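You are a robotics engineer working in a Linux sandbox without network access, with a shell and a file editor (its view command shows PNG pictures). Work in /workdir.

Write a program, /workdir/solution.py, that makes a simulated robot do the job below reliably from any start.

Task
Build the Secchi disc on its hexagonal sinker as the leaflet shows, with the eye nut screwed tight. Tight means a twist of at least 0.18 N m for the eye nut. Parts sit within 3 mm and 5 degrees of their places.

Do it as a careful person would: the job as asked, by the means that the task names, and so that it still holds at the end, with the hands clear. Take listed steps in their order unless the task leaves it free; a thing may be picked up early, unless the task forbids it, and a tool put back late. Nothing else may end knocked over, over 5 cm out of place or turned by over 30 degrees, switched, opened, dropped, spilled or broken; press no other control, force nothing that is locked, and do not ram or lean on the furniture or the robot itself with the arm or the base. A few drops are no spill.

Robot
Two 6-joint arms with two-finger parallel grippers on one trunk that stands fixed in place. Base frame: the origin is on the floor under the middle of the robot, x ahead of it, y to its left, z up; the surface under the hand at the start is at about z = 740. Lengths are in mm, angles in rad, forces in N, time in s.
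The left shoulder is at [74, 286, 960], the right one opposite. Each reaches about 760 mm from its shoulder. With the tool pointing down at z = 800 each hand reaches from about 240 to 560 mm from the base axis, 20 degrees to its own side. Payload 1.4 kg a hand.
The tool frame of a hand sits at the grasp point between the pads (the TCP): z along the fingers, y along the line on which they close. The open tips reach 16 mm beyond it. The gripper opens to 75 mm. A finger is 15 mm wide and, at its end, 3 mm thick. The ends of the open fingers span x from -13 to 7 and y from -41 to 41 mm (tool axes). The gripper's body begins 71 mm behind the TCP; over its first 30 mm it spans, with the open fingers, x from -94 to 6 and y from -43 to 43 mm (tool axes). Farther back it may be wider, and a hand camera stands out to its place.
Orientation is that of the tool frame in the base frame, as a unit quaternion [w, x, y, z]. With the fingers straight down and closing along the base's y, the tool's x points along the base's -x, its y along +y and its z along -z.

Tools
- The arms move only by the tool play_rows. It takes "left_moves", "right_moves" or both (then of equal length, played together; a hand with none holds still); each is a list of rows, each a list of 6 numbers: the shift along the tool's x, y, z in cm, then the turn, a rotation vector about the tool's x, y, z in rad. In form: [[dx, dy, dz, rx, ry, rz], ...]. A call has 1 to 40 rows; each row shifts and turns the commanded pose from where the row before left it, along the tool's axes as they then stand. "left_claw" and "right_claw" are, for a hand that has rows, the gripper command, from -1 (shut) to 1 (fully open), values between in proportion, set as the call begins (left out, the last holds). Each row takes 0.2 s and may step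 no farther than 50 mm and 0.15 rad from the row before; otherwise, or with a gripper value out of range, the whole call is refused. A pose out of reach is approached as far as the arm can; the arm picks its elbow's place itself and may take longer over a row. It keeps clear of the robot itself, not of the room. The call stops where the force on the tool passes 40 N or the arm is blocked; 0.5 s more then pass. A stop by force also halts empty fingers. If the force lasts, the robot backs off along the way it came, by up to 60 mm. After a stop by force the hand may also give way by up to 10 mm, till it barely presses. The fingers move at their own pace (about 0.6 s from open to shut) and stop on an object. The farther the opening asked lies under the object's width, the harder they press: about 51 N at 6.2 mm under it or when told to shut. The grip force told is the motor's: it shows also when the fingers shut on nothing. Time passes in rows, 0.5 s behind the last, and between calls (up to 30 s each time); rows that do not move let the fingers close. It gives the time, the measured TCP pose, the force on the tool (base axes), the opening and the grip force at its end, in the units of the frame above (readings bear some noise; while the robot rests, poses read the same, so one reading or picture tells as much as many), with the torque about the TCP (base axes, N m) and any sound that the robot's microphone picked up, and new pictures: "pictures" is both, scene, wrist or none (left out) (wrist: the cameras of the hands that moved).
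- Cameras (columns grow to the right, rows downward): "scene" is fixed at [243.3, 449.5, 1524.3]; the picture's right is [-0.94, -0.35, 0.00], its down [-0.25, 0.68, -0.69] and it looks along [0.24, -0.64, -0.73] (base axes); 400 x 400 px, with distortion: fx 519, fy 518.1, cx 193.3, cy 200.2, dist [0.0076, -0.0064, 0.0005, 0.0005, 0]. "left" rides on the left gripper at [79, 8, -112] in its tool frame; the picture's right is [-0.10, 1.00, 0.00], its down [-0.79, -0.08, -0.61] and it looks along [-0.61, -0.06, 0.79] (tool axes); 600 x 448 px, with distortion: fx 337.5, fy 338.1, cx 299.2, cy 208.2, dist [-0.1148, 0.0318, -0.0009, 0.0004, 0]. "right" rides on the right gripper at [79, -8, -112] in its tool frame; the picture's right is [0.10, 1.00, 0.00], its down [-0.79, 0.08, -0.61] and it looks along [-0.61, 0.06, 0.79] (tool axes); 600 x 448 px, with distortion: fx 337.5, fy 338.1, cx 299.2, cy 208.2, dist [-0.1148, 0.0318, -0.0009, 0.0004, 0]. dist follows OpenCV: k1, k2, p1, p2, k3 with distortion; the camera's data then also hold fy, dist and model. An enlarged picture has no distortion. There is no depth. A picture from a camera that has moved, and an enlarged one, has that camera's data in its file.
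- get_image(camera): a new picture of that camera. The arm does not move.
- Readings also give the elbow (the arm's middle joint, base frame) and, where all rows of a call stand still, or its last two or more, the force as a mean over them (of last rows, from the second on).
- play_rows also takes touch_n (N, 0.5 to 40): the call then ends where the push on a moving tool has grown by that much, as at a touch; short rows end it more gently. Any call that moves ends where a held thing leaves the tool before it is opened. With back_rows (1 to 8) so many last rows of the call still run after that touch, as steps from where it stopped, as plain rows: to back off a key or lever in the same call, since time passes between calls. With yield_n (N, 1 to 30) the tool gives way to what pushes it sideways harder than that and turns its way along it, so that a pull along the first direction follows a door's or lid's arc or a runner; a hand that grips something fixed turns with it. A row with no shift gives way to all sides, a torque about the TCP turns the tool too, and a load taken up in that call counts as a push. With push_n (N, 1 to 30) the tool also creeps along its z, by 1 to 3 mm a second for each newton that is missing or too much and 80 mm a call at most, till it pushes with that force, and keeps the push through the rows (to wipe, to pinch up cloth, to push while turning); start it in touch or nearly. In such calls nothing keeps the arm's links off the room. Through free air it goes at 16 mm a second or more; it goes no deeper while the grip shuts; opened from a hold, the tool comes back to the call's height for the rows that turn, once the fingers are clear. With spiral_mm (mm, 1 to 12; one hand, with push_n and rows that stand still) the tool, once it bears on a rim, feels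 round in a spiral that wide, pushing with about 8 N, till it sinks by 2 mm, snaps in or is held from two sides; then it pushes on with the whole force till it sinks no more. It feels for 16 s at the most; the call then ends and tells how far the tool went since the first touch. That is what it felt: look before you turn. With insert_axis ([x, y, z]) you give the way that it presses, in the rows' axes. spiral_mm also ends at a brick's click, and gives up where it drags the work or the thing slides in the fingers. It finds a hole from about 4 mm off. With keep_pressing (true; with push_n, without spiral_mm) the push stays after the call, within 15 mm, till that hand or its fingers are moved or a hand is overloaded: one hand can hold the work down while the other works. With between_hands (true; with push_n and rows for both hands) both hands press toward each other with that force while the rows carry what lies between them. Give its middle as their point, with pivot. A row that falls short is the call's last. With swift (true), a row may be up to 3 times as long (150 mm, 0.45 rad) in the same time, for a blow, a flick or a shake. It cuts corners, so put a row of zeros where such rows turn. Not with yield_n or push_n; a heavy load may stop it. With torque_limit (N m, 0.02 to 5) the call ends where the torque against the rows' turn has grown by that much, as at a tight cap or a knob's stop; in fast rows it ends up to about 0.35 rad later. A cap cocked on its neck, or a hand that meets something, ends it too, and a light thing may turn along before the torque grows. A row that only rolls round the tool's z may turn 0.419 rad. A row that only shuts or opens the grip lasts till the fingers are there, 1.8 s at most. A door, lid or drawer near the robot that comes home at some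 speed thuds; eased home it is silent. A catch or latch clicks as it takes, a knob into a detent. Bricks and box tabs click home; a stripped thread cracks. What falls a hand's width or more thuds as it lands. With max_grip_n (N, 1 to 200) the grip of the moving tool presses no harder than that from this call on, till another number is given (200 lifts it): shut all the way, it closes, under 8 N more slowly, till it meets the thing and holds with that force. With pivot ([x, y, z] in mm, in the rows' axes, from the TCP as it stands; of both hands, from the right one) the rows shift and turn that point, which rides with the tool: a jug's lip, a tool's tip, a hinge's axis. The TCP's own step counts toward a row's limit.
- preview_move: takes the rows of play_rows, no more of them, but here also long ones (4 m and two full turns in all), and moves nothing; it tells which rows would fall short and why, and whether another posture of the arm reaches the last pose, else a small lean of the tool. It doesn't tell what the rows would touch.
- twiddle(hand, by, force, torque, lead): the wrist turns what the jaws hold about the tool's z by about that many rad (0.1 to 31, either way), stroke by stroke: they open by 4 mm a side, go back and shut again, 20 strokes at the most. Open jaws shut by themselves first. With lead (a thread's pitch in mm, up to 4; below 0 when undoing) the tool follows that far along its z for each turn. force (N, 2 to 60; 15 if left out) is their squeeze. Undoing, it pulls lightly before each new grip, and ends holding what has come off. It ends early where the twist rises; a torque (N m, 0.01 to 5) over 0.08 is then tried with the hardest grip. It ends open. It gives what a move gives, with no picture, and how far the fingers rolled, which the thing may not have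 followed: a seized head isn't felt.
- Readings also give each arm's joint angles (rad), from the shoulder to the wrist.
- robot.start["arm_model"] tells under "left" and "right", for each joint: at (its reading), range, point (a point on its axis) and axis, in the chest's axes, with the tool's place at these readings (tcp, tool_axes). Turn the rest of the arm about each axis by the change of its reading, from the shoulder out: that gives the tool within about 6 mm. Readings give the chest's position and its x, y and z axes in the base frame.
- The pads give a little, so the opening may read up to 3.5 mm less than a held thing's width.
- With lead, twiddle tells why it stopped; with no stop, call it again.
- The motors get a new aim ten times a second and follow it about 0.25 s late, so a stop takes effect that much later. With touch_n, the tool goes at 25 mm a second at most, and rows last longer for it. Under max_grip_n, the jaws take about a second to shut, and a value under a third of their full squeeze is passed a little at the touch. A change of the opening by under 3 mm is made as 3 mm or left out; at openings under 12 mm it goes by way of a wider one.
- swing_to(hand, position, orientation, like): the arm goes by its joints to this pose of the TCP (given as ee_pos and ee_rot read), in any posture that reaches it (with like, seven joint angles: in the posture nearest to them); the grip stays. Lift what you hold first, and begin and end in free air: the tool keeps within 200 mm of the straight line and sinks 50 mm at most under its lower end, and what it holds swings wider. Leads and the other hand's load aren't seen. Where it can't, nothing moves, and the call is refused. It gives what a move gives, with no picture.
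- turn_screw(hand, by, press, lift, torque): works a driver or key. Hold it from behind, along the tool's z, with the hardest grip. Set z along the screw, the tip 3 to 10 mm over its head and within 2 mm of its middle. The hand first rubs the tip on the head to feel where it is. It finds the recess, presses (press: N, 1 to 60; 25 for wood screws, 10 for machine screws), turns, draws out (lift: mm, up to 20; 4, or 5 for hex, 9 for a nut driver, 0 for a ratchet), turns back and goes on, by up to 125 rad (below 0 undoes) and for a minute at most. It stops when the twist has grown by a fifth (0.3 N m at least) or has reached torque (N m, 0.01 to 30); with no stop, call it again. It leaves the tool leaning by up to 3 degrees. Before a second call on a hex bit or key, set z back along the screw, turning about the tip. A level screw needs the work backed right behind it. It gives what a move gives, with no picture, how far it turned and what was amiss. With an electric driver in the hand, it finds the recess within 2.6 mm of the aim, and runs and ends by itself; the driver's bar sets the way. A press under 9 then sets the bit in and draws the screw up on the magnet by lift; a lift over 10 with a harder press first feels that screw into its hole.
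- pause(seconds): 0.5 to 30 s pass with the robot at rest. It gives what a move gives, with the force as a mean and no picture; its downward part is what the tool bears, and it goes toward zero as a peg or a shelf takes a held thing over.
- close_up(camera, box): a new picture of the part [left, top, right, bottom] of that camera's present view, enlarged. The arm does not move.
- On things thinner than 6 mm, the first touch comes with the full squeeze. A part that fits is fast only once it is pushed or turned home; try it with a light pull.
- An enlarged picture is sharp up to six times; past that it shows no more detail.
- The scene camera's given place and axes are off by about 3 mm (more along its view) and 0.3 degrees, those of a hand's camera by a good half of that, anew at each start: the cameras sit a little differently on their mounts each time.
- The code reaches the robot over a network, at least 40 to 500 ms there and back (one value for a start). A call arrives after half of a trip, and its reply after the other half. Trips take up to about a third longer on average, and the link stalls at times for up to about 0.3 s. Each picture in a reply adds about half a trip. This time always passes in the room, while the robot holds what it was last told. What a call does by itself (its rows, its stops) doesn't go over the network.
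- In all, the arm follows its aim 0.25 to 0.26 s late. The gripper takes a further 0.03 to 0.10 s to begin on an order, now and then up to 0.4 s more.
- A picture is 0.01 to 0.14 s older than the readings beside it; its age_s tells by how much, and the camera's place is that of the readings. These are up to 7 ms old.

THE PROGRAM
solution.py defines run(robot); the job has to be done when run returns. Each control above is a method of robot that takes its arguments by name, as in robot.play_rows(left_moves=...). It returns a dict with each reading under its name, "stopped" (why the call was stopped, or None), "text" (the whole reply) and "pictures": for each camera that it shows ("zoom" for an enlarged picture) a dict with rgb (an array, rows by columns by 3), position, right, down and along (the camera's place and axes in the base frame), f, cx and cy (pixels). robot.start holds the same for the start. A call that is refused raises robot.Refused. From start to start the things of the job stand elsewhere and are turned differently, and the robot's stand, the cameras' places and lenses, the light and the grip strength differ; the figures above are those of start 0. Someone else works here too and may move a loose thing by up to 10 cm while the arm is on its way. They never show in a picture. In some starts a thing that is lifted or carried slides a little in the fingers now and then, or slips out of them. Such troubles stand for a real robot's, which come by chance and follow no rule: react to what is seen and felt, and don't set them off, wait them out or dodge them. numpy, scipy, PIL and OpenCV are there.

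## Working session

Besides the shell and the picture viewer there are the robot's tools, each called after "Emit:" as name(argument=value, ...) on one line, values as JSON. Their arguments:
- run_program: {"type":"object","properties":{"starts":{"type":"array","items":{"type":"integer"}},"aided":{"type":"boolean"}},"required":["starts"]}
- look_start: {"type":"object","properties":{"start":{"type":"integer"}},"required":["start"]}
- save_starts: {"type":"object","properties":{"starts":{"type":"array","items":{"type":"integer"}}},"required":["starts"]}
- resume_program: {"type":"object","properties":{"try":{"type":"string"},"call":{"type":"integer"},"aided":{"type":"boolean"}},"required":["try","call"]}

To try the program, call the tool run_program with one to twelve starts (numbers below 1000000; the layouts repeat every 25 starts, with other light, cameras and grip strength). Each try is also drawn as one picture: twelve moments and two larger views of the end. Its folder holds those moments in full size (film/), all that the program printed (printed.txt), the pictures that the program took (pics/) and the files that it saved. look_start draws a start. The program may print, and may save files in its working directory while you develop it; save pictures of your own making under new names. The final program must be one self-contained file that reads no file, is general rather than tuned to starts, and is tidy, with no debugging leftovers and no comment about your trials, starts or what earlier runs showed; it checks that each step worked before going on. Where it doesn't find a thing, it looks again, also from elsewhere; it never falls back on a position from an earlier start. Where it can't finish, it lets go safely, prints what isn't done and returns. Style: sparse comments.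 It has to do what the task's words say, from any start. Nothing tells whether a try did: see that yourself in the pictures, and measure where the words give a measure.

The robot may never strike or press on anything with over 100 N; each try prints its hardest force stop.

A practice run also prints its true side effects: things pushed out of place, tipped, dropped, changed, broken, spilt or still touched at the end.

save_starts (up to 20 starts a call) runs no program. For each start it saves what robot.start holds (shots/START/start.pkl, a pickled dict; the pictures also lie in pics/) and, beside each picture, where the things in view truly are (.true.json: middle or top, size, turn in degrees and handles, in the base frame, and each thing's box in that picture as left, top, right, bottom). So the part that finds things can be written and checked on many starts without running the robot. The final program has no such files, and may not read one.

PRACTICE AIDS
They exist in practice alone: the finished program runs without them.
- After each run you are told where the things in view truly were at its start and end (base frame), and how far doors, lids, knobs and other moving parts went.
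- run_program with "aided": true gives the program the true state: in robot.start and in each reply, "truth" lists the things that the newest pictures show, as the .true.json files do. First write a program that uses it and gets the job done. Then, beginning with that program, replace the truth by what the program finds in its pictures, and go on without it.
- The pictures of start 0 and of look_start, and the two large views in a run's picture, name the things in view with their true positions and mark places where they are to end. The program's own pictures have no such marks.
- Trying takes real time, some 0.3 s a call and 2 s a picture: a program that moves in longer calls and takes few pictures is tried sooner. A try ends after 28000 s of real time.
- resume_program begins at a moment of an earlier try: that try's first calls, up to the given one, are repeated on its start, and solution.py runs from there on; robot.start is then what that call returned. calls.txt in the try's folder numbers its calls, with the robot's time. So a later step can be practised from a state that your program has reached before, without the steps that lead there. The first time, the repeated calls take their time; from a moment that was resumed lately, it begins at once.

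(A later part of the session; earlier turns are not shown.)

View /workdir/m.png

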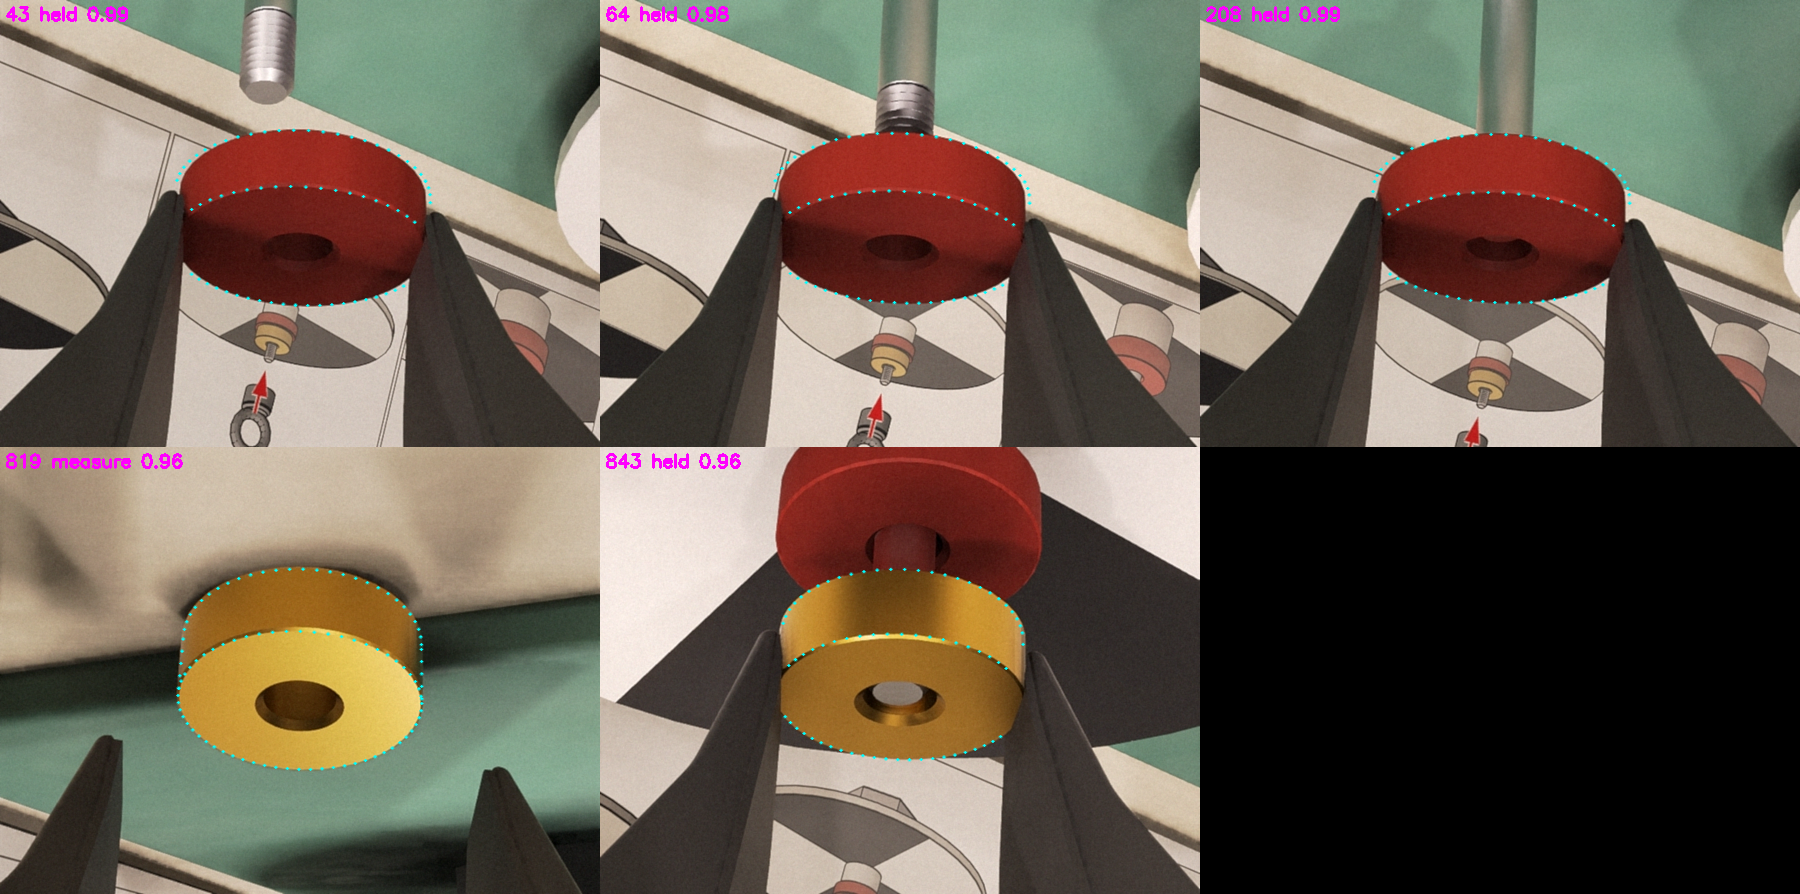

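```bash
cd /workdir && ls && wc -l dev/*.py && cat mk.sh && cat sm.sh
```

```text
__pycache__
build.sh
dev
dims.py
dv.py
ed.py
f1.txt
f2.txt
fake.py
gt.py
gt32.pkl
gt57.pkl
gt7.pkl
ht.py
ht2.py
kin0.py
kp.py
lay.py
m.png
m_left.png
m_right.png
m_scene.png
mk.sh
mont.py
mt.py
nt.py
off.py
old
pics
reg.py
runs
shots
sm.sh
solution.py
start0
t.py
t1.py
t2.py
t3.py
t4.py
tab.py
  224 dev/arm.py
  232 dev/bench.py
   72 dev/cam.py
   68 dev/dbg.py
  182 dev/fit.py
  448 dev/job.py
   98 dev/kin.py
  147 dev/parts.py
  207 dev/plan.py
  104 dev/shapes.py
 1782 total
#!/bin/bash
# mk.sh -> dev build ;  mk.sh resume RUNDIR CALL -> dev build with a checkpoint ; mk.sh final -> stripped build
cd /workdir
M="kin cam fit shapes parts arm bench plan job"
if [ "$1" = final ]; then for m in $M; do cat dev/$m.py; done | grep -v '# dbg$' > solution.py
else for m in $M dbg; do cat dev/$m.py; done > solution.py; fi
if [ "$1" = resume ]; then python3 -c "
import pickle,base64;print('RESUME =',base64.b64encode(pickle.load(open('runs/$2/ck.pkl','rb'))[$3]))" >> solution.py; fi
python3 -c "import ast;ast.parse(open('solution.py').read())"
#!/bin/bash
# compact summary of a run's log
for r in "$@"; do echo "== $r"; grep -E 'Trying|STOPPED|SOUND|\] (try|aside|gone|STEP|sweep|lost|tight)|Not done|Secchi|Traceback|Error|hands are' runs/$r/printed.txt | sed -E "s/ board .* cpu.*//; s/'//g; s/stopped in //; s/; the commanded.*//; s/ +/ /g; s/cushion, disc, cushion, collar/4/" | cut -c1-150 | head -${N:-45}; done
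```

```bash
cd /workdir && cat dev/job.py
```

```text
class Trouble(Exception):
    pass


class OutOfReach(Trouble):
    pass


class Job:
    def __init__(self, robot):
        self.bench = Bench()
        self.plan = Planner(self.bench)
        self.arms = [Arm(robot, 'right'), Arm(robot, 'left')]
        self.arm = None
        self.board_found = self.undoing = self.wrenched = self.tight = False

    # Moving

    def park(self):
        if self.arm is not None:
            self.travel(self.arm, *true_pose(self.arm.side, self.arm.home, 0, self.arm.error))
            self.arm = None

    def travel(self, arm, p, R, gap=None):
        if arm is not self.arm:
            self.park()
        self.arm = arm
        if gap is not None and abs(gap - arm.gap) > 3:
            arm.grip(gap)
        free, stops = self.plan.route(arm, p, R)
        log('travel', arm.name, p, round(free, 1), len(stops))  # dbg
        if free < -2:
            raise Trouble('no clear way for the %s hand' % arm.name)
        sag = arm.sag() if self.bench.held is self.bench.disc else 0
        for q in stops:
            if arm.swing([q + sag], rest=1):
                raise Trouble('the %s hand was stopped on its way' % arm.name)

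    def rise(self, height):
        """Goes straight up; what is on the stud is taken right off it."""
        part = self.bench.held
        if part is not None and np.linalg.norm(part.sole()[:2]) < 10:
            height = max(height, STUD_H + 20 - part.sole()[2])
        self.arm.lift(height, 10 if part is self.bench.disc else height)

    def let_go(self):
        part = self.bench.held
        R = tipped(part.R, UP) if part.R[2, 2] > 0.9 else part.R
        part.put(R, part.sole() + part.foot * R[:, 2])
        self.arm.grip(min(75, self.arm.gap + 14))

    # Looking

    def scan(self):
        """Corrects the arm by a picture, notes which parts have gone from their places and looks for missing ones."""
        arm, bench = self.arm, self.bench
        pic = arm.look()
        bench.calibrate(arm, pic)
        for part in bench.loose():
            if part.t is not None and bench.gone(bench.cover(bench.view(arm, pic), part, part.t), part):
                log('gone', part.name, truly(self, part))  # dbg
                self.measure(part)
        for part in bench.loose():
            if part.t is None:
                self.seek(part, bench.view(arm, pic))

    def seek(self, part, view):
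        """Enlarges the places of a picture where a missing part may be; with each miss, a poorer fit will do."""
        def accept(fit):
            log('spot', part.name, fit and (round(fit.support, 2), round(fit.count), fit.t, fit.R[:, 2], truly(self, part, fit)))  # dbg
            if fit is not None and fit.count > 30 and fit.support > max(SURE, GOOD - 0.01 * part.misses):
                part.put(fit.R, fit.t)
            part.misses += 1
        bench = self.bench
        if part.last_seen is not None and np.linalg.norm(part.last_seen[:2]) < 70 and view.sees(STUD_H * UP):
            accept(bench.on_stud(self.zoom(part, (bench.top() + STUD_H + part.height) / 2 * UP, 35), part))
        for uv in bench.spots(view, part):
            if part.t is None:
                X = bench.surface(view, uv, 8)
                accept(bench.identify(self.zoom(part, X + 8 * UP, 22), part, X))

    def zoom(self, part, X, margin=10):
        view = self.arm.adopt(self.arm.zoom(X, part.size + margin))
        if self.bench.held not in (None, part):
            view.hide(self.bench.held.outline(), 4)
        return self.bench.cover(view, part, X)

    def visit(self, X, swerve=0.0, distance=330.0, arms=None):
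        """Looks at X with the hand that gets there best."""
        for arm in arms or sorted(self.arms, key=lambda arm: abs(arm.bearing(X)) - 0.3 * (arm is self.arm)):
            pose = self.plan.vantage(arm, np.array(X, float), swerve * arm.side, distance)
            if pose is not None:
                self.travel(arm, *pose, gap=75)
                return self.scan()

    def find_board(self):
        """Lets each arm find the board and learn its own errors from it."""
        for arm in sorted(self.arms, key=lambda arm: abs(arm.read[0][1])):
            arm.swing([arm.home], gap=75)
        for arm in self.arms[::-1]:
            self.park()
            for x, y, yaw in ((340, 190, 0.2), (300, 60, 0.0), (340, 330, -0.1), (260, 200, 0.4)):
                arm.swing([inverse(arm.side, np.array([x, arm.side * y, 980.0]), tool_rot(-arm.side * yaw))[0]], rest=1)
                pic = arm.look()
                if self.bench.guess_board(arm, pic) and self.bench.calibrate(arm, pic):
                    break
            else:
                arm.swing([arm.home])
                raise Trouble('the board was not found')
            self.arm = arm
            self.scan()
            self.visit([0, 100 * (arm.side > 0), 0], 0.3, 270, [arm])
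        self.board_found = True

    def find(self, part):
        """Looks from one place after another until a part is found."""
        places = [(0, -200), (-20, -40), (-130, -120), (0, 110), (-20, -340), (-150, 100), (-170, -300), (-40, 330)]
        if part.last_seen is not None:
            places.insert(0, part.last_seen[:2])
        for swerve, (x, y) in product((0.0, 0.5, -0.5), places):
            if part.t is None:
                self.visit([x, y, 0], swerve)
        if part.t is None:
            raise OutOfReach('the %s was not found' % part.name)

    def measure(self, part):
        """Refits a lying part in an enlarged picture; if it isn't there, it counts as lost."""
        view = self.zoom(part, part.t)
        fit = self.bench.refit(view, part)
        log('measure', part.name, round(fit.support, 2), round(fit.count), fit.t, fit.R[:, 2], round(np.degrees(yaw_of(fit.R)), 1), truly(self, part, fit))  # dbg
        keep('measure', view, part, fit)  # dbg
        if fit.support < SURE:
            part.lose()
            return False
        part.put(fit.R, fit.t)
        return True

    def measure_held(self):
        """Refits the held part in an enlarged picture."""
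        arm, part = self.arm, self.bench.held
        if arm.gap < EMPTY:
            raise Trouble('the %s slipped out' % part.name)
        view = self.zoom(part, part.t)
        fit = self.bench.refit_held(view, part)
        log('held', part.name, round(fit.support, 2), round(fit.count), (fit.t - arm.p) @ arm.R, fit.R[:, 2] @ arm.R, arm.gap, fit.t, truly(self, part, fit))  # dbg
        keep('held', view, part, fit, arm)  # dbg
        if fit.support < 0.45:
            raise Trouble('the %s is not in the fingers as it should be' % part.name)
        part.put(fit.R, fit.t, arm)

    # Handling

    def approach(self, part, onward):
        """Hovers over a part that has been measured from there; gives the grasp."""
        measured = False
        for _ in range(6):
            self.find(part)
            g = self.plan.grasp(self.arms, part, onward)
            if g is None:
                part.lose()
                raise OutOfReach('there is no way to take the %s' % part.name)
            log('grasp', part.name, g.arm.name, round(g.merit, 1), g.p, round(wrap(heading(g.R) - g.arm.bearing(g.p)), 2), round(np.arctan2(-g.R[2, 0], -g.R[2, 2]), 2), g.gap)  # dbg
            if measured and np.linalg.norm(g.p + HOVER * UP - g.arm.p) < 15 and np.linalg.norm(rotvec(g.R @ g.arm.R.T)) < 0.2:
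                return g
            self.travel(g.arm, g.p + HOVER * UP, g.R, g.gap)
            self.scan()
            measured = part.t is not None and self.measure(part)
        raise Trouble('the %s keeps moving' % part.name)

    def pick(self, part, onward):
        """Takes a part with a grasp that `onward` rates well."""
        g = self.approach(part, onward)
        arm, planned = g.arm, part.t
        arm.go(g.p + 14 * UP, g.R, step=8, gap=g.gap)
        arm.settle(g.p + 14 * UP, g.R, 2.0, 3.0)
        self.bench.calibrate(arm, arm.look())
        for attempt in range(6):
            if not self.measure(part) or np.linalg.norm(part.t - planned) > 6:
                raise Trouble('the %s is not where it was' % part.name)
            p = g.p + (part.t - planned) * [1, 1, 0.5]
            miss = arm.miss(p, g.R, FINGER_CORNER) @ rz(heading(g.R))
            log('miss', miss, arm.force)  # dbg
            if (np.abs(miss - 0.4 * UP) < np.array([1.7, 2.5, 1.7]) + 0.15 * attempt).all():
                break
            arm.settle(p + 4 * UP, g.R, 1.0, 1.8)
            arm.lower(p, g.R, 3)
        else:
            raise Trouble('the fingers do not get to the %s' % part.name)
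        arm.grip(0, part.force)
        log('gap', arm.gap, arm.reply[arm.name + '_gripper_force'], arm.p - p, arm.force)  # dbg
        if not -5 < arm.gap - g.width < 3:
            arm.grip(g.gap)
            raise Trouble('the fingers missed the %s' % part.name)
        part.put(part.R, part.t, arm)
        part.steady = self.wrenched = False
        self.rise(HOVER)
        self.measure_held()

    def set_aside(self):
        arm, part = self.arm, self.bench.held
        for _ in range(3):
            pose = self.plan.spot(arm, part)
            if pose is None:
                self.measure_held()
                raise Trouble('there is no free place for the %s' % part.name)
            self.travel(arm, pose[0] + 30 * UP, pose[1])
            self.scan()
            if self.bench.room(part.outline() - 20 * UP).min() > 5:
                break
        arm.settle(pose[0] + 12 * UP, pose[1], 3, 4)
        arm.lower(*pose, 5)
        log('aside', part.name, part.t, part.R[:, 2], arm.p - pose[0], truly(self, part))  # dbg
        self.let_go()
        self.rise(HOVER)
        self.scan()
        if part.t is not None:
            self.measure(part)

    def move_aside(self, part):
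        """Moves a part out of the way; the nut is stood up, or else laid so that it can be."""
        def onward(arm, R, hold, gap):
            tilt = standing_tilt(part, R, hold) if part is self.bench.nut else 0.0
            return -30.0 if tilt is None else -30 * tilt
        self.pick(part, onward)
        self.set_aside()

    def pose_for(self, X, R):
        """The tool's pose, near the axes R, that holds the part upright with the mouth of its hole at X."""
        part = self.bench.held
        Rh, th = part.pose
        R = tipped(R, Rh[:, 2])
        if part is self.bench.disc:
            R = rz(DISC_LEAD - wrap(2 * yaw_of(R @ Rh)) / 2) @ R
        return X - R @ part.mouth(), R

    def aim_at_stud(self, xy, R):
        """Holds the part's mouth just over the stud."""
        arm, part = self.arm, self.bench.held
        for _ in range(3):
            arm.settle(*self.pose_for(np.r_[xy, STUD_H + 3.5], R), 0.6, 1.5, part.mouth())
            self.bench.calibrate(arm, arm.look())
            self.measure_held()
            if np.linalg.norm(part.sole()[:2] - xy) < 1.0 and part.R[2, 2] > np.cos(0.03):
                break

    def thread(self):
        """Puts the held part over the stud and lowers it as far as it goes; each miss tells where the stud is not."""
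        arm, part, bench = self.arm, self.bench.held, self.bench
        _, R = self.plan.at_stud(arm, part, arm.R, part.pose, arm.gap + 14)
        if R is None:
            raise Trouble('the %s cannot be brought to the stud as it is held' % part.name)
        self.travel(arm, *self.pose_for((STUD_H + (30 if part is bench.disc else 18)) * UP, R))
        bench.calibrate(arm, arm.look())
        self.measure_held()
        places = np.mgrid[-6:6.1:0.5, -5:5.1:0.5].reshape(2, -1).T
        odds = np.exp(-0.5 * np.square(places / [2.3, 1.4]).sum(1))
        places = places @ rz(heading(R))[:2, :2].T
        entered = STUD_H - (2.3 if part is bench.nut else 4.5)

        def near(xy):
            return np.exp(-0.5 * (np.linalg.norm(places - xy, axis=1) / 1.3) ** 3)
        for _ in range(12):
            xy = max(places, key=lambda xy: near(xy) @ odds)
            self.aim_at_stud(xy, R)
            above, start = arm.aim, part.sole()[:2]
            arm.lower(*self.pose_for(np.r_[xy, STUD_H - 7], R), 2.5, part.mouth())
            self.measure_held()
            log('try', xy, start, part.sole())  # dbg
            if part.sole()[2] < entered:
                break
            odds *= (1 - 0.55 * near((start + xy) / 2)) * (1 - 0.7 * near(part.sole()[:2]))
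            arm.send([(above[0] + 4 * UP, above[1])], step=4)
        else:
            raise Trouble('the %s does not find the stud' % part.name)
        if part is not bench.nut:
            arm.lower(*self.pose_for(np.r_[part.sole()[:2], bench.top() + 0.5], R), 7, part.mouth())
        self.let_go()
        self.rise(max(HOVER, STUD_H + 30 - arm.p[2]))

    def inspect(self, part):
        """Measures a part that should sit on the stud; tells whether it does."""
        self.visit(part.t, 0.0, 320 if part is self.bench.disc else 240)
        return part.t is not None and self.measure(part) and self.bench.seated(part)

    def rehearse(self, part, onward):
        """Corrects the empty arm where it will thread a part that hides the board from its camera."""
        g = self.plan.grasp(self.arms, part, onward)
        R = g and self.plan.at_stud(g.arm, part, g.R, hold_of(part, g), g.gap)[1]
        if R is not None:
            p = STUD_H * UP - R @ g.R.T @ (part.sole() - g.p)
            for height in (60, 15):
                self.travel(g.arm, p + height * UP, R, 75)
                self.scan()

    def mount(self, part):
        bench = self.bench

        def onward(arm, R, hold, gap):
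            return max(-60, self.plan.at_stud(arm, part, R, hold, gap)[0])
        if not bench.seated(part):
            if part is bench.disc:
                self.rehearse(part, onward)
            self.pick(part, onward)
            self.thread()
            if not self.inspect(part):
                raise Trouble('the %s does not sit on the stud' % part.name)
        part.put(tipped(part.R, UP), (part.t[2] if part is bench.nut else bench.top() + part.foot) * UP)
        part.steady = True
        bench.stack.append(part)

    # Screwing

    def stroke(self, eye, yaw, last, lean):
        """Turns the nut on with a light grip, which gives way at the stop, and from there in small steps with a growing one."""
        arm, force = self.arm, 12
        arm.grip(0, force)
        log('stroke', arm.gap, arm.twist, truly(self, self.bench.nut))  # dbg
        while arm.twist < TIGHT:
            if arm.gap < EMPTY:
                raise Trouble('the fingers missed the eye nut')
            if yaw < last + 0.01:
                return False
            resists = arm.gap > 10 or arm.twist > 0.25
            force = max(force + 5, 22) if resists else 12
            yaw = max(yaw - (0.03 if resists else 0.35), last)
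            stopped = arm.nudge(*wrench_pose(eye, yaw, lean), 0.6 if resists else 1.0, turn=0.08, gap=0, max_grip_n=min(force, 50), rest=2 * resists)
            log('turn', round(yaw, 2), force, arm.twist, arm.gap, arm.force, arm.p - wrench_pose(eye, yaw, lean)[0])  # dbg
            if stopped:
                raise Trouble('the hand was stopped while it turned the eye nut')
        return True

    def screw(self):
        bench, nut = self.bench, self.bench.nut
        sweeps = {arm: self.plan.sweep(arm, nut.t) for arm in self.arms}
        arm = max(self.arms, key=lambda arm: sweeps[arm][0] + 0.25 * (arm is self.arm))
        _, lean, first, last = sweeps[arm]
        log('sweep', arm.name, np.array(sweeps[arm]))  # dbg
        yaw, eye = (first + last) / 2, nut.t.copy()
        self.travel(arm, *wrench_pose(eye + HOVER * UP, yaw, lean), gap=WRENCH_GAP)
        bench.calibrate(arm, arm.look())
        arm.go(*wrench_pose(eye, yaw, lean), step=10)
        for count in range(24):
            arm.send([arm.reading_for(*wrench_pose(eye, a, lean)) for a in np.linspace(yaw, first, 20)[1:]], turn=0.13)
            if count % 4 == 0:
                bench.calibrate(arm, arm.look(), 0.05)
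            arm.settle(*wrench_pose(eye, first, lean), 1.5, 2.0, tries=6)
            try:
                tight = self.stroke(eye, first, last, lean)
            finally:
                arm.grip(WRENCH_GAP)
            yaw, eye[2] = last, max(eye[2] - 0.6, bench.top() + nut.foot)
            nut.put(rz(heading(arm.R)), eye.copy())
            if tight:
                break
        self.rise(HOVER)
        return tight

    def fasten(self):
        """Screws the nut on; once it has been seen again, checks that it stopped on the collar."""
        bench, nut = self.bench, self.bench.nut
        if self.wrenched:
            self.wrenched, self.tight = False, nut.sole()[2] < bench.top() + 2.5
            return
        try:
            self.wrenched = self.screw()
        except Trouble:
            nut.lose()
            raise
        finally:
            bench.stack.remove(nut)
        if not self.inspect(nut):
            raise Trouble('the eye nut is not seen on the stud')

    # The whole job

    def step(self):
        bench = self.bench
        if bench.held is not None:
            return self.set_aside()
        if bench.nut in bench.stack:
            return self.fasten()
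        if self.undoing and bench.disc in bench.stack:
            return self.move_aside(bench.stack.pop())
        self.undoing = False
        for part in bench.loose() if bench.disc not in bench.stack else ():
            self.find(part)
        part = bench.next_part()
        self.find(part)
        if part is bench.nut and not part.stands():
            return self.move_aside(part)
        if part is bench.disc:
            for other in bench.loose():
                if other is not part and np.linalg.norm(other.t[:2]) < COVERED:
                    return self.move_aside(other)
        self.mount(part)

    def back_off(self):
        if self.arm is not None:
            if self.arm.p[2] < STUD_H + 70:
                self.rise(30)
            if self.bench.held is not None and self.arm.gap < EMPTY:
                self.bench.held.lose()

    def work(self, robot):
        misses = 0
        for _ in range(40):
            try:
                if not self.board_found:
                    self.find_board()
                checkpoint(self)  # dbg
                self.step()
                misses = 0
            except (Trouble, robot.Refused) as trouble:
                print('Trying again:', trouble)
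                misses = misses + 1 if isinstance(trouble, OutOfReach) else 0
                self.undoing = misses == 2
                self.back_off()
            if self.tight or misses > 3:
                break

    def finish(self):
        """Leaves the hands empty and clear."""
        if self.bench.held is not None:
            try:
                self.set_aside()
            except Trouble:
                self.back_off()
        if self.bench.held is not None:
            self.arm.lower(np.r_[self.arm.p[:2], TABLE], self.arm.R, 8)
            self.let_go()
            self.rise(HOVER)
        self.park()


def run(robot):
    job = Job(robot)
    resume(job)  # dbg
    try:
        job.work(robot)
        job.finish()
    except (Trouble, robot.Refused) as trouble:
        print('The hands are not clear:', trouble)
    missing = [part.name for part in job.bench.parts if part not in job.bench.stack]
    if missing:
        print('Not done: not on the sinker:', ', '.join(missing))
    print('The Secchi disc is built and its eye nut is tight.' if job.tight else 'Not done: the eye nut is not tight.')
```

```bash
cd /workdir && cat dev/arm.py dev/plan.py
```

```text
# What the motors don't tell: joint offsets, tilt and height of the arm's foot, give under weight, play in the first joint,
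# link lengths, the hand's seat on the wrist, four errors that pass as the arm moves, and the board's place and turn.
ERROR_SIZE = np.r_[0.002, 0.025, 0.025, 0.04, 0.05, 0.03, 0.012, 0.012, 6, 0.002, 0.004, 0.012, 0.012, 0.0007,
                   1.5, 1.5, 0.004, 0.004, 0.004, 1.5, 1.5, 1.5, 0.0015, 0.6, 0.6, 0.5, 30, 30, 0.06]
BOARD = slice(26, 29)
PLAY = 0.0017
VIEW_NOISE = np.array([0.002, 0.002, 0.002, 0.2, 0.2, 0.2])
STILL = [0.0] * 6
EMPTY = 4.5  # fingers that shut further than this hold nothing


def true_pose(side, q, play, error):
    """The tool's pose in the board's axes."""
    p, R, points, axes = forward(side, q)
    centres = ((points[1] + points[2]) / 2, (points[2] + points[3]) / 2, points[4], p - 30 * R[:, 0] - 95 * R[:, 2])
    moments = np.array([1.2, 1.0, 0.85, 0.65])[:, None] * centres
    q = q + error[:6]
    q[0] += error[22] - play * (PLAY + error[13])
    for j in range(1, 5):
        arm = moments[j - 1:].sum(0) - (3.7, 2.5, 1.5, 0.65)[j - 1] * points[j]
        q[j] += error[8 + j] * 0.00981 * (axes[j, 1] * arm[0] - axes[j, 0] * arm[1])
    p, R, points, _ = forward(side, q)
    p = p + error[14] * (points[2] - points[1]) / UPPER + error[15] * (points[3] - points[2]) / FORE + R @ error[19:22]
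    tilt, (x, y, turn) = rot([error[6], error[7], 0]), error[BOARD]
    p = points[0] + tilt @ (p - points[0]) + error[23:26] - [x, y, BOARD_TOP - error[8]]
    return rz(-turn) @ p, rz(-turn) @ tilt @ R @ rot(error[16:19])


class Arm:
    """One arm. Its poses are true ones: what the motors read, corrected by what its camera has seen."""

    def __init__(self, robot, name):
        self.robot, self.name, self.side = robot, name, 1 if name == 'left' else -1
        self.error, self.cov = np.zeros(len(ERROR_SIZE)), np.diag(ERROR_SIZE ** 2)
        self.q, self.play = None, 0.0
        self.note(robot.start)
        self.find_mount(robot.start['pictures'][name])
        self.aim, self.home = self.read, inverse(self.side, np.array([250, 430 * self.side, 980.0]), DOWN)[0]

    def note(self, reply):
        w, x, y, z = reply[self.name + '_ee_rot']
        read = np.array(reply[self.name + '_ee_pos'], float), Rot.from_quat([x, y, z, w]).as_matrix()
        q, joints = inverse(self.side, *read)[0], np.delete(reply[self.name + '_joint angles'], 2)
        self.place(read, q if np.abs(q - joints).max() < 0.02 else joints)
        self.reply, self.gap = reply, float(reply[self.name + '_finger_gap'])
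        self.twist = float(reply[self.name + '_ft_torque'][2])
        self.force = np.array(reply[self.name + '_force'], float)  # dbg

    def place(self, read, q):
        if self.q is not None:
            keep = np.ones(len(ERROR_SIZE))
            keep[22], keep[23:26] = np.exp(-abs(q[0] - self.q[0]) / 0.01), np.exp(-np.linalg.norm(q - self.q) / 0.8)
            self.error = self.error * keep
            self.cov = self.cov * np.outer(keep, keep) + np.diag((1 - keep ** 2) * ERROR_SIZE ** 2)
            self.play = self.play_at(q)
        self.read, self.q = read, q
        self.correct(self.error)

    def play_at(self, q):
        return float(np.clip(self.play + (q[0] - self.q[0]) / PLAY, -1, 1))

    def to_base(self, p, R):
        x, y, turn = self.error[BOARD]
        return rz(turn) @ p + [x, y, BOARD_TOP], rz(turn) @ R

    def reading_for(self, p, R, rounds=4):
        """The pose that the motors read when the hand truly stands at (p, R)."""
        rp, rR = p, R = self.to_base(p, R)
        for _ in range(rounds):
            q = inverse(self.side, rp, rR)[0]
            fp, fR = forward(self.side, q)[:2]
            tp, tR = self.to_base(*true_pose(self.side, q, self.play_at(q), self.error))
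            rp, rR = p + fp - tp, R @ tR.T @ fR
        return rp, rR

    def send(self, aims, step=25.0, turn=0.1, gap=None, rest=0, **options):
        """Plays straight lines through these motor poses; returns why it was stopped, if it was."""
        rows, (p0, R0) = [], self.aim
        for p, R in aims:
            v = rotvec(R0.T @ R)
            n = int(max(1, np.ceil(np.linalg.norm(p - p0) / step), np.ceil(np.linalg.norm(v) / turn)))
            rows += [np.r_[(p - p0) @ R0 @ rot(v * i / n) / (10 * n), v / n].tolist() for i in range(n)]
            p0, R0 = p, R
        rows += [STILL] * rest
        if gap is not None:
            options[self.name + '_claw'] = float(np.clip(gap / 37.5 - 1, -1, 1))
        for i in range(0, len(rows), 40):
            self.note(self.robot.play_rows(**{self.name + '_moves': rows[i:i + 40]}, **options))
            if self.reply['stopped']:
                self.aim = self.read
                return self.reply['stopped']
        astray = np.linalg.norm(p0 - self.read[0]) > 30 or np.linalg.norm(rotvec(R0.T @ self.read[1])) > 0.15
        self.aim = self.read if astray else (p0, R0)
        return None

    def go(self, p, R=None, **options):
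        return self.send([self.reading_for(p, self.R if R is None else R)], **options)

    def swing(self, stops, **options):
        """Goes through these joint angles, each joint at an even pace."""
        aims, q0 = [], inverse(self.side, *self.aim)[0]
        for q in stops:
            n = int(np.ceil(np.abs(q - q0).max() / 0.06)) + 1
            aims += [forward(self.side, q0 + (q - q0) * (i + 1) / n)[:2] for i in range(n)]
            q0 = q
        return self.send(aims, step=45, turn=0.14, **options)

    def joints_for(self, p, R):
        return inverse(self.side, *self.reading_for(p, R))[0]

    def nudge(self, p, R, gain=1.0, **options):
        """Moves by what the hand lacks of (p, R), so that sag and friction are made up for."""
        rp, rR = self.reading_for(p, R)
        shift, turn = gain * (rp - self.read[0]), np.min(gain) * rotvec(rR @ self.read[1].T)
        return self.send([(self.aim[0] + shift, rot(turn) @ self.aim[1])], **options)

    def miss(self, p, R, point):
        """What a point of the tool lacks of its place at the pose (p, R)."""
        return p + R @ point - self.p - self.R @ point

    def settle(self, p, R, across, height, point=FINGER_CORNER, tries=10):
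        """Nudges until a point of the tool is this close to its place."""
        for _ in range(tries):
            x, y, z = self.miss(p, R, point)
            if (np.hypot(x, y) < across and abs(z) < height) or self.nudge(p, R, 0.75, step=8):
                break

    def lower(self, p, R, step, point=FINGER_CORNER):
        """Comes straight down on a pose in shrinking steps; where the hand sinks no more, it stops and eases off."""
        idle, above, easy = 0.0, -self.miss(p, R, point)[2], self.aim
        while above > 0.7 and idle < 13 and self.gap > EMPTY:
            down, sideways = np.clip(0.7 * above, 1.3 + 0.15 * idle, step), 0.6 * (idle < 8)
            if self.nudge(p + (above - down) * UP, R, (sideways, sideways, 1), step=4):
                return
            expected, above = above - down, -self.miss(p, R, point)[2]
            idle = max(0.0, idle + above - expected)
            easy = self.aim if idle < 4 else easy
            log('down', self.p + self.R @ point, self.aim[0] - self.read[0], self.force, round(idle, 1), self.gap)  # dbg
        if idle > 6:
            self.send([easy], step=4)

    def lift(self, height, step):
        """Goes straight up, however the arm sags under a load."""
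        p, R = self.p + height * UP, self.R
        for _ in range(int(height / step) + 5):
            if self.p[2] > p[2] - 6 or self.nudge(np.r_[p[:2], min(self.p[2] + step, p[2])], R, step=6):
                break

    def sag(self):
        """How far the joints lag behind their aims."""
        return inverse(self.side, *self.aim)[0] - self.q

    def bearing(self, X):
        """The heading from the arm's foot to X."""
        x, y, _ = self.to_base(np.asarray(X, float), DOWN)[0] - [60, 300 * self.side, 0]
        return np.arctan2(y, x) - self.error[BOARD][2]

    def grip(self, gap, force=200):
        return self.send([], gap=gap, rest=2, max_grip_n=force)

    def adopt(self, pic):
        """Gives a picture of this hand's camera the hand's true pose, and masks the hand in it."""
        view = View(pic)
        p, R = self.read
        view.R, view.t = self.R @ R.T @ view.R, self.p + self.R @ ((view.t - p) @ R + self.mount)
        for hull in hand_hulls(self.gap):
            view.hide(hull @ self.R.T + self.p, 2)
        return view

    def follow(self, pic):
        """Takes note of how far the arm has crept on, which only the camera's place in a picture tells."""
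        R = camera_axes(pic) @ self.lens.R.T
        read = np.array(pic['position'], float) - R @ (self.lens.t - self.mount), R
        q = inverse(self.side, *read)[0]
        if np.abs(q - self.q).max() < 0.04:
            self.place(read, q)
        return pic

    def look(self):
        return self.follow(self.robot.get_image(camera=self.name)['pictures'][self.name])

    def zoom(self, X, radius):
        """An enlarged picture of the ball round X."""
        X, size = (X - self.p) @ self.R, np.array([self.lens.w, self.lens.h])
        half = np.clip(radius * self.lens.scale(X) / self.lens.h, 1 / 12, 1 / 2) * size
        centre = np.clip(self.lens.project(X), half, size - half)
        box = [int(round(k)) for k in np.r_[centre - half, centre + half]]
        return self.follow(self.robot.close_up(camera=self.name, box=box)['pictures']['zoom'])

    def find_mount(self, pic):
        """Measures where the camera sits by the fingers that it sees."""
        self.mount = np.zeros(3)
        view = self.adopt(pic)
        view.R, view.t = self.R.T @ view.R, (view.t - self.p) @ self.R
        view.hidden[:] = 0
        fit = Fit([view], lambda eye: finger_edges(self.gap), np.eye(3), np.zeros(3), [1e-5] * 3 + [1.5] * 3, (4, 3, 2, 1, 1))
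        if fit.support > 0.45:
            self.mount = -fit.t
        view.t = view.t + self.mount
        self.lens = view
        log('mount', self.name, self.mount, round(fit.support, 2))  # dbg

    def doubt(self, slid=0.0):
        """How the board seems to turn and shift for each error, the covariance of that, and the errors' own."""
        A = np.zeros((6, len(ERROR_SIZE)))
        for i, h in enumerate(0.02 * ERROR_SIZE):
            p, R = true_pose(self.side, self.q, self.play, self.error + h * np.eye(len(ERROR_SIZE))[i])
            back = self.R @ R.T
            A[:, i] = np.r_[rotvec(back), self.p - back @ p] / h
        cov = self.cov.copy()
        cov[BOARD, BOARD] += np.diag(np.square(slid * ERROR_SIZE[BOARD]))
        S = A @ cov @ A.T
        return A, S + np.diag(VIEW_NOISE ** 2 + 0.002 * np.diag(S)), cov

    def learn(self, fit, A, S, cov):
        K = cov @ A.T @ np.linalg.inv(S)
        self.cov = cov - K @ (S - fit.cov) @ K.T
        self.correct(self.error + K @ fit.x)

    def correct(self, error):
        self.error = error
        self.p, self.R = true_pose(self.side, self.q, self.play, error)


HOVER, WRENCH_GAP = 45.0, 54.0
LEANS = (0.0, 0.2, 0.35, 0.5, 0.63, 0.75)
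Grasp = namedtuple('Grasp', 'merit arm p R width gap')


def tipped(R, axis, tilt=0.0):
    """The tool's axes R, turned as little as it takes to give `axis` of the tool this tilt from upright."""
    a = R @ axis
    return rot(unit(np.cross(a, UP) + [1e-9, 0, 0]) * (np.arccos(np.clip(a[2], -1, 1)) - tilt)) @ R


def heading(R):
    return np.arctan2(-R[0, 1], R[1, 1])


def hold_of(part, grasp):
    """The part's pose in the axes of the hand that takes it like this."""
    return grasp.R.T @ part.R, (part.t - grasp.p) @ grasp.R


def wrench_pose(eye, yaw, lean):
    """The pose whose pads lie on the faces of the nut's eye, above its boss."""
    R = tool_rot(yaw, lean)
    return eye + rz(yaw) @ [20 * lean - 11, 0, -11.5] - R @ FINGER_CORNER, R


def standing_tilt(nut, R, hold):
    """The least tilt at which the nut, held like this, can be set on its foot with the hand clear of the table."""
    (Rh, th), balls = hold, hand_balls(50)
    for tilt in np.arange(0, 0.37, 0.04) if abs(th[1]) < 6 else ():
        up = tipped(R, Rh[:, 2], tilt)[2]
        if (balls[:, :3] @ up - balls[:, 3]).min() - ((nut.skin @ Rh.T + th) @ up).min() > 11:
            return tilt
    return None


class Planner:
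    """Chooses poses and paths that the arms reach and that keep clear of what is on the bench."""

    def __init__(self, bench):
        self.bench = bench

    def ease(self, arm, p, R):
        """How much reach the arm has to spare at a pose, in about mm; below 0 it is out of reach."""
        base_p, base_R = arm.to_base(p, R)
        q, spare = inverse(arm.side, base_p, base_R)
        camera = base_p + base_R @ CAMERA_AT
        if spare < -25 or abs(q[5]) > 2.15 or (camera[2] < 1000 and camera[0] < 205):
            return -25.0
        q, spare = inverse(arm.side, *arm.reading_for(p, R, 2))
        return min(spare - 10, 250 * (np.minimum(q - Q_LOW, Q_HIGH - q).min() - 0.06), 50.0)

    def clearance(self, p, R, gap, part=None):
        """The hand's distance from all things, but for the fingers' from the floor and from `part`, which comes second."""
        balls = hand_balls(round(gap))
        P, r = balls[:, :3] @ R.T + p, balls[:, 3]
        near = floor_depth(P) - r
        if part is not None and part.hand is None:
            near = np.minimum(near, part.distance(P) - r)
        return min((self.bench.room(P, part) - r).min(), near[r > 0].min()), near[r == 0].min()

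    def freedom(self, arm, p, R):
        """The distance of a hand and its load from all things."""
        free, part = min(self.clearance(p, R, arm.gap)), self.bench.held
        if part is not None:
            Rh, th = part.pose
            P = (part.skin @ Rh.T + th) @ R.T + p
            free = min(free, self.bench.room(P).min(), floor_depth(P).min(), part.depth(((STUD_H * UP - p) @ R - th) @ Rh))
        return free

    def route(self, arm, p, R):
        """The joint angles at the corners of the lowest clear way to a pose."""
        def joints(p, R):
            return np.clip(arm.joints_for(p, R), Q_LOW + 0.03, Q_HIGH - 0.03)
        goal, routes = joints(p, R), []
        enough = min(26 if self.bench.held is self.bench.disc else 14, self.freedom(arm, arm.p, arm.R) - 1, self.freedom(arm, p, R) - 1)
        low = min(arm.p[2], p[2])
        for level in low + np.array([0, 25, 50, 80, 115, 150, 200]):
            stops = [joints(np.r_[arm.p[:2], level], arm.R)] if level > arm.p[2] + 5 else []
            stops += [joints(np.r_[p[:2], level], R), goal] if level > p[2] + 5 else [goal]
            free = np.inf
            for a, b in zip([arm.q] + stops, stops):
                for k in np.linspace(0, 1, int(np.abs(b - a).max() / 0.035) + 2)[1:]:
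                    free = min(free, self.freedom(arm, *true_pose(arm.side, a + k * (b - a), 0, arm.error)))
            routes.append((free, stops))
            if free >= enough:
                break
        return max(routes, key=lambda route: route[0])

    def vantage(self, arm, X, swerve=0.0, distance=330.0):
        """A pose from which the hand's camera sees X past the finger tips."""
        for far in (distance, 0.8 * distance):
            for lean in (-0.1, 0.05, 0.2, 0.35, 0.5, 0.7):
                R = tool_rot(arm.bearing(X) + swerve, lean)
                p = X - R @ (CAMERA_AT + far * unit([-0.42, 0, 0.9]))
                if self.ease(arm, p, R) > 12 and self.freedom(arm, p, R) > 25:
                    return p, R
        return None

    def grasp(self, arms, part, onward):
        """The best grasp of a part; `onward` rates what can be done with it afterwards."""
        options = []
        for G, middle, bite, width in part.grasps():
            for lean in LEANS:
                R = G @ tool_rot(0, lean)
                p = middle + G @ [-6 * (1 - lean / 0.785), 0, -bite] - R @ FINGER_CORNER
                eases = {arm: min(self.ease(arm, p + h * UP, R) for h in (0, HOVER)) for arm in arms}
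                if max(eases.values()) < 0:
                    continue
                for gap in (width + 14, width + 8):
                    lift = max(0.0, 1.0 - 0.72 * self.clearance(p, R, gap, part)[1])
                    p_up = p + lift * UP
                    clear = min(self.clearance(p_up + h * UP, R, g, part)[0] for h, g in ((0, gap), (0, width), (10, gap), (25, gap)))
                    for arm, ease in eases.items():
                        if lift < 2.9 and clear > 1 and ease >= 0:
                            merit = (2 * min(clear, 8) + 0.3 * ease - 8 * abs(lean - 0.5) - 4 * lift + 0.8 * (gap - width)
                                     - 30 * abs(G[2, 1]) - 3 * abs(wrap(heading(R) - arm.bearing(p))) - min(2.0, 8 * np.linalg.norm(rotvec(R @ arm.R.T))))
                            options.append(Grasp(merit, arm, p_up, R, width, gap))
                    if clear > 8:
                        break
        best = None
        for g in sorted(options, key=lambda g: -g.merit)[:400]:
            if best is not None and g.merit <= best.merit:
                break
            merit = g.merit + onward(g.arm, g.R, hold_of(part, g), g.gap)
            if merit > (-np.inf if best is None else best.merit):
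                best = g._replace(merit=merit)
        return best

    def at_stud(self, arm, part, R, hold, gap):
        """The best tool axes for threading a part that is held like this, with their merit (0 at best)."""
        Rh, th = hold
        sole, level = th - part.foot * Rh[:, 2], tipped(R, Rh[:, 2])
        if part is self.bench.disc:
            spin = -yaw_of(level @ Rh)
            turns = [(spin + a, 0.0) for a in (0, np.pi)]
        else:
            turns = [(arm.bearing(np.zeros(3)) - heading(level) + a, 3 * abs(a)) for a in (0, -0.3, 0.3, -0.6, 0.6, -0.9, 0.9)]
        best = -np.inf, None
        for turn, cost in turns:
            if -cost > best[0]:
                R = rz(turn) @ level
                places = [z * UP - R @ sole for z in (STUD_H + 16, self.bench.top())]
                ease = min(self.ease(arm, p, R) for p in places)
                clear = self.clearance(places[1] + 10 * UP, R, gap, part)[0] if ease >= 0 else 0
                merit = 0.3 * (ease - 50) + min(clear - 8, 0) - cost
                if ease >= 0 and clear > 3 and merit > best[0]:
                    best = merit, R
        return best

    def spot(self, arm, part):
        """A pose that sets the held part on a free place where the disc won't cover it; the nut on its foot, if that can be."""
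        tilts = (standing_tilt(part, arm.R, part.pose), part.lying_tilt) if part is self.bench.nut else (0.0,)
        poses = (self.spot_for(arm, part, tipped(arm.R, part.pose[0][:, 2], tilt)) for tilt in tilts if tilt is not None)
        return next((pose for pose in poses if pose is not None), None)

    def spot_for(self, arm, part, level):
        Rh, th = part.pose
        lowest = min(((part.skin @ Rh.T + th) @ level[2]).min(), (hand_balls(round(arm.gap))[:20, :3] @ level[2]).min())
        grid = np.mgrid[-190:61:25, -380:321:25, 0:1].reshape(3, -1).T.astype(float)
        grid[off_board(grid) > 0, 2] = TABLE
        space = np.minimum(self.bench.room(grid + 10 * UP) - part.size, np.abs(off_board(grid)) + (50 if part is self.bench.disc else 15 - part.size))
        costs = 0.03 * np.linalg.norm(grid - part.t, axis=1) + 0.2 * np.maximum(50 - space, 0)
        costs[(space < 20) | (np.linalg.norm(grid[:, :2], axis=1) < COVERED + 25)] = np.inf
        best = -np.inf, None
        for i in np.argsort(costs):
            for turn in (0, 0.5, -0.5, 1.0, -1.0, 1.4, -1.4, 1.7, -1.7, 1.9, -1.9):
                merit = -costs[i] - 2 * abs(turn)
                if merit <= best[0]:
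                    break
                R = rz(arm.bearing(grid[i]) + turn - heading(level)) @ level
                p = np.r_[grid[i, :2] - (R @ th)[:2], grid[i, 2] - lowest]
                if part is self.bench.nut and not self.can_retake(arm, R @ Rh, p + R @ th):
                    merit -= 30
                if merit > best[0]:
                    ease = min(self.ease(arm, p + h * UP, R) for h in (0, HOVER))
                    merit += 0.3 * (min(ease, 35) - 35)
                    if ease >= 0 and merit > best[0] and self.clearance(p, R, arm.gap + 14)[0] > 8:
                        best = merit, (p, R)
        return best[1]

    def can_retake(self, arm, R, t):
        """Whether the nut, set down like this, can be taken with the lean that its next move needs."""
        if R[2, 2] > 0.9:
            tools = [tool_rot(yaw_of(R) + a, 0.55) for a in (-np.pi / 2, np.pi / 2)]
        else:
            tools = [tool_rot(np.arctan2(-R[1, 2], -R[0, 2]), 0.72)]
        poses = [(t - tool @ [1.5, 0, 12], tool) for tool in tools]
        return any(self.ease(arm, *pose) > 20 and self.clearance(*pose, 50)[0] > 8 for pose in poses)

    def sweep(self, arm, eye):
        """The merit, lean and first and last heading of the best stroke round the stud."""
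        strokes = []
        for lean in np.arange(0.45, 1.2, 0.1):
            ends = []
            for way in (1, -1):
                yaw = arm.bearing(eye)
                for _ in range(30):
                    p, R = wrench_pose(eye, yaw + 0.04 * way, lean)
                    if self.ease(arm, p, R) < 3 or self.clearance(p, R, WRENCH_GAP, self.bench.nut)[0] < 8:
                        break
                    yaw += 0.04 * way
                ends.append(yaw)
            strokes.append((3 * min(ends[0] - ends[1], 2.3) - lean, lean, *ends))
        return max(strokes)
```

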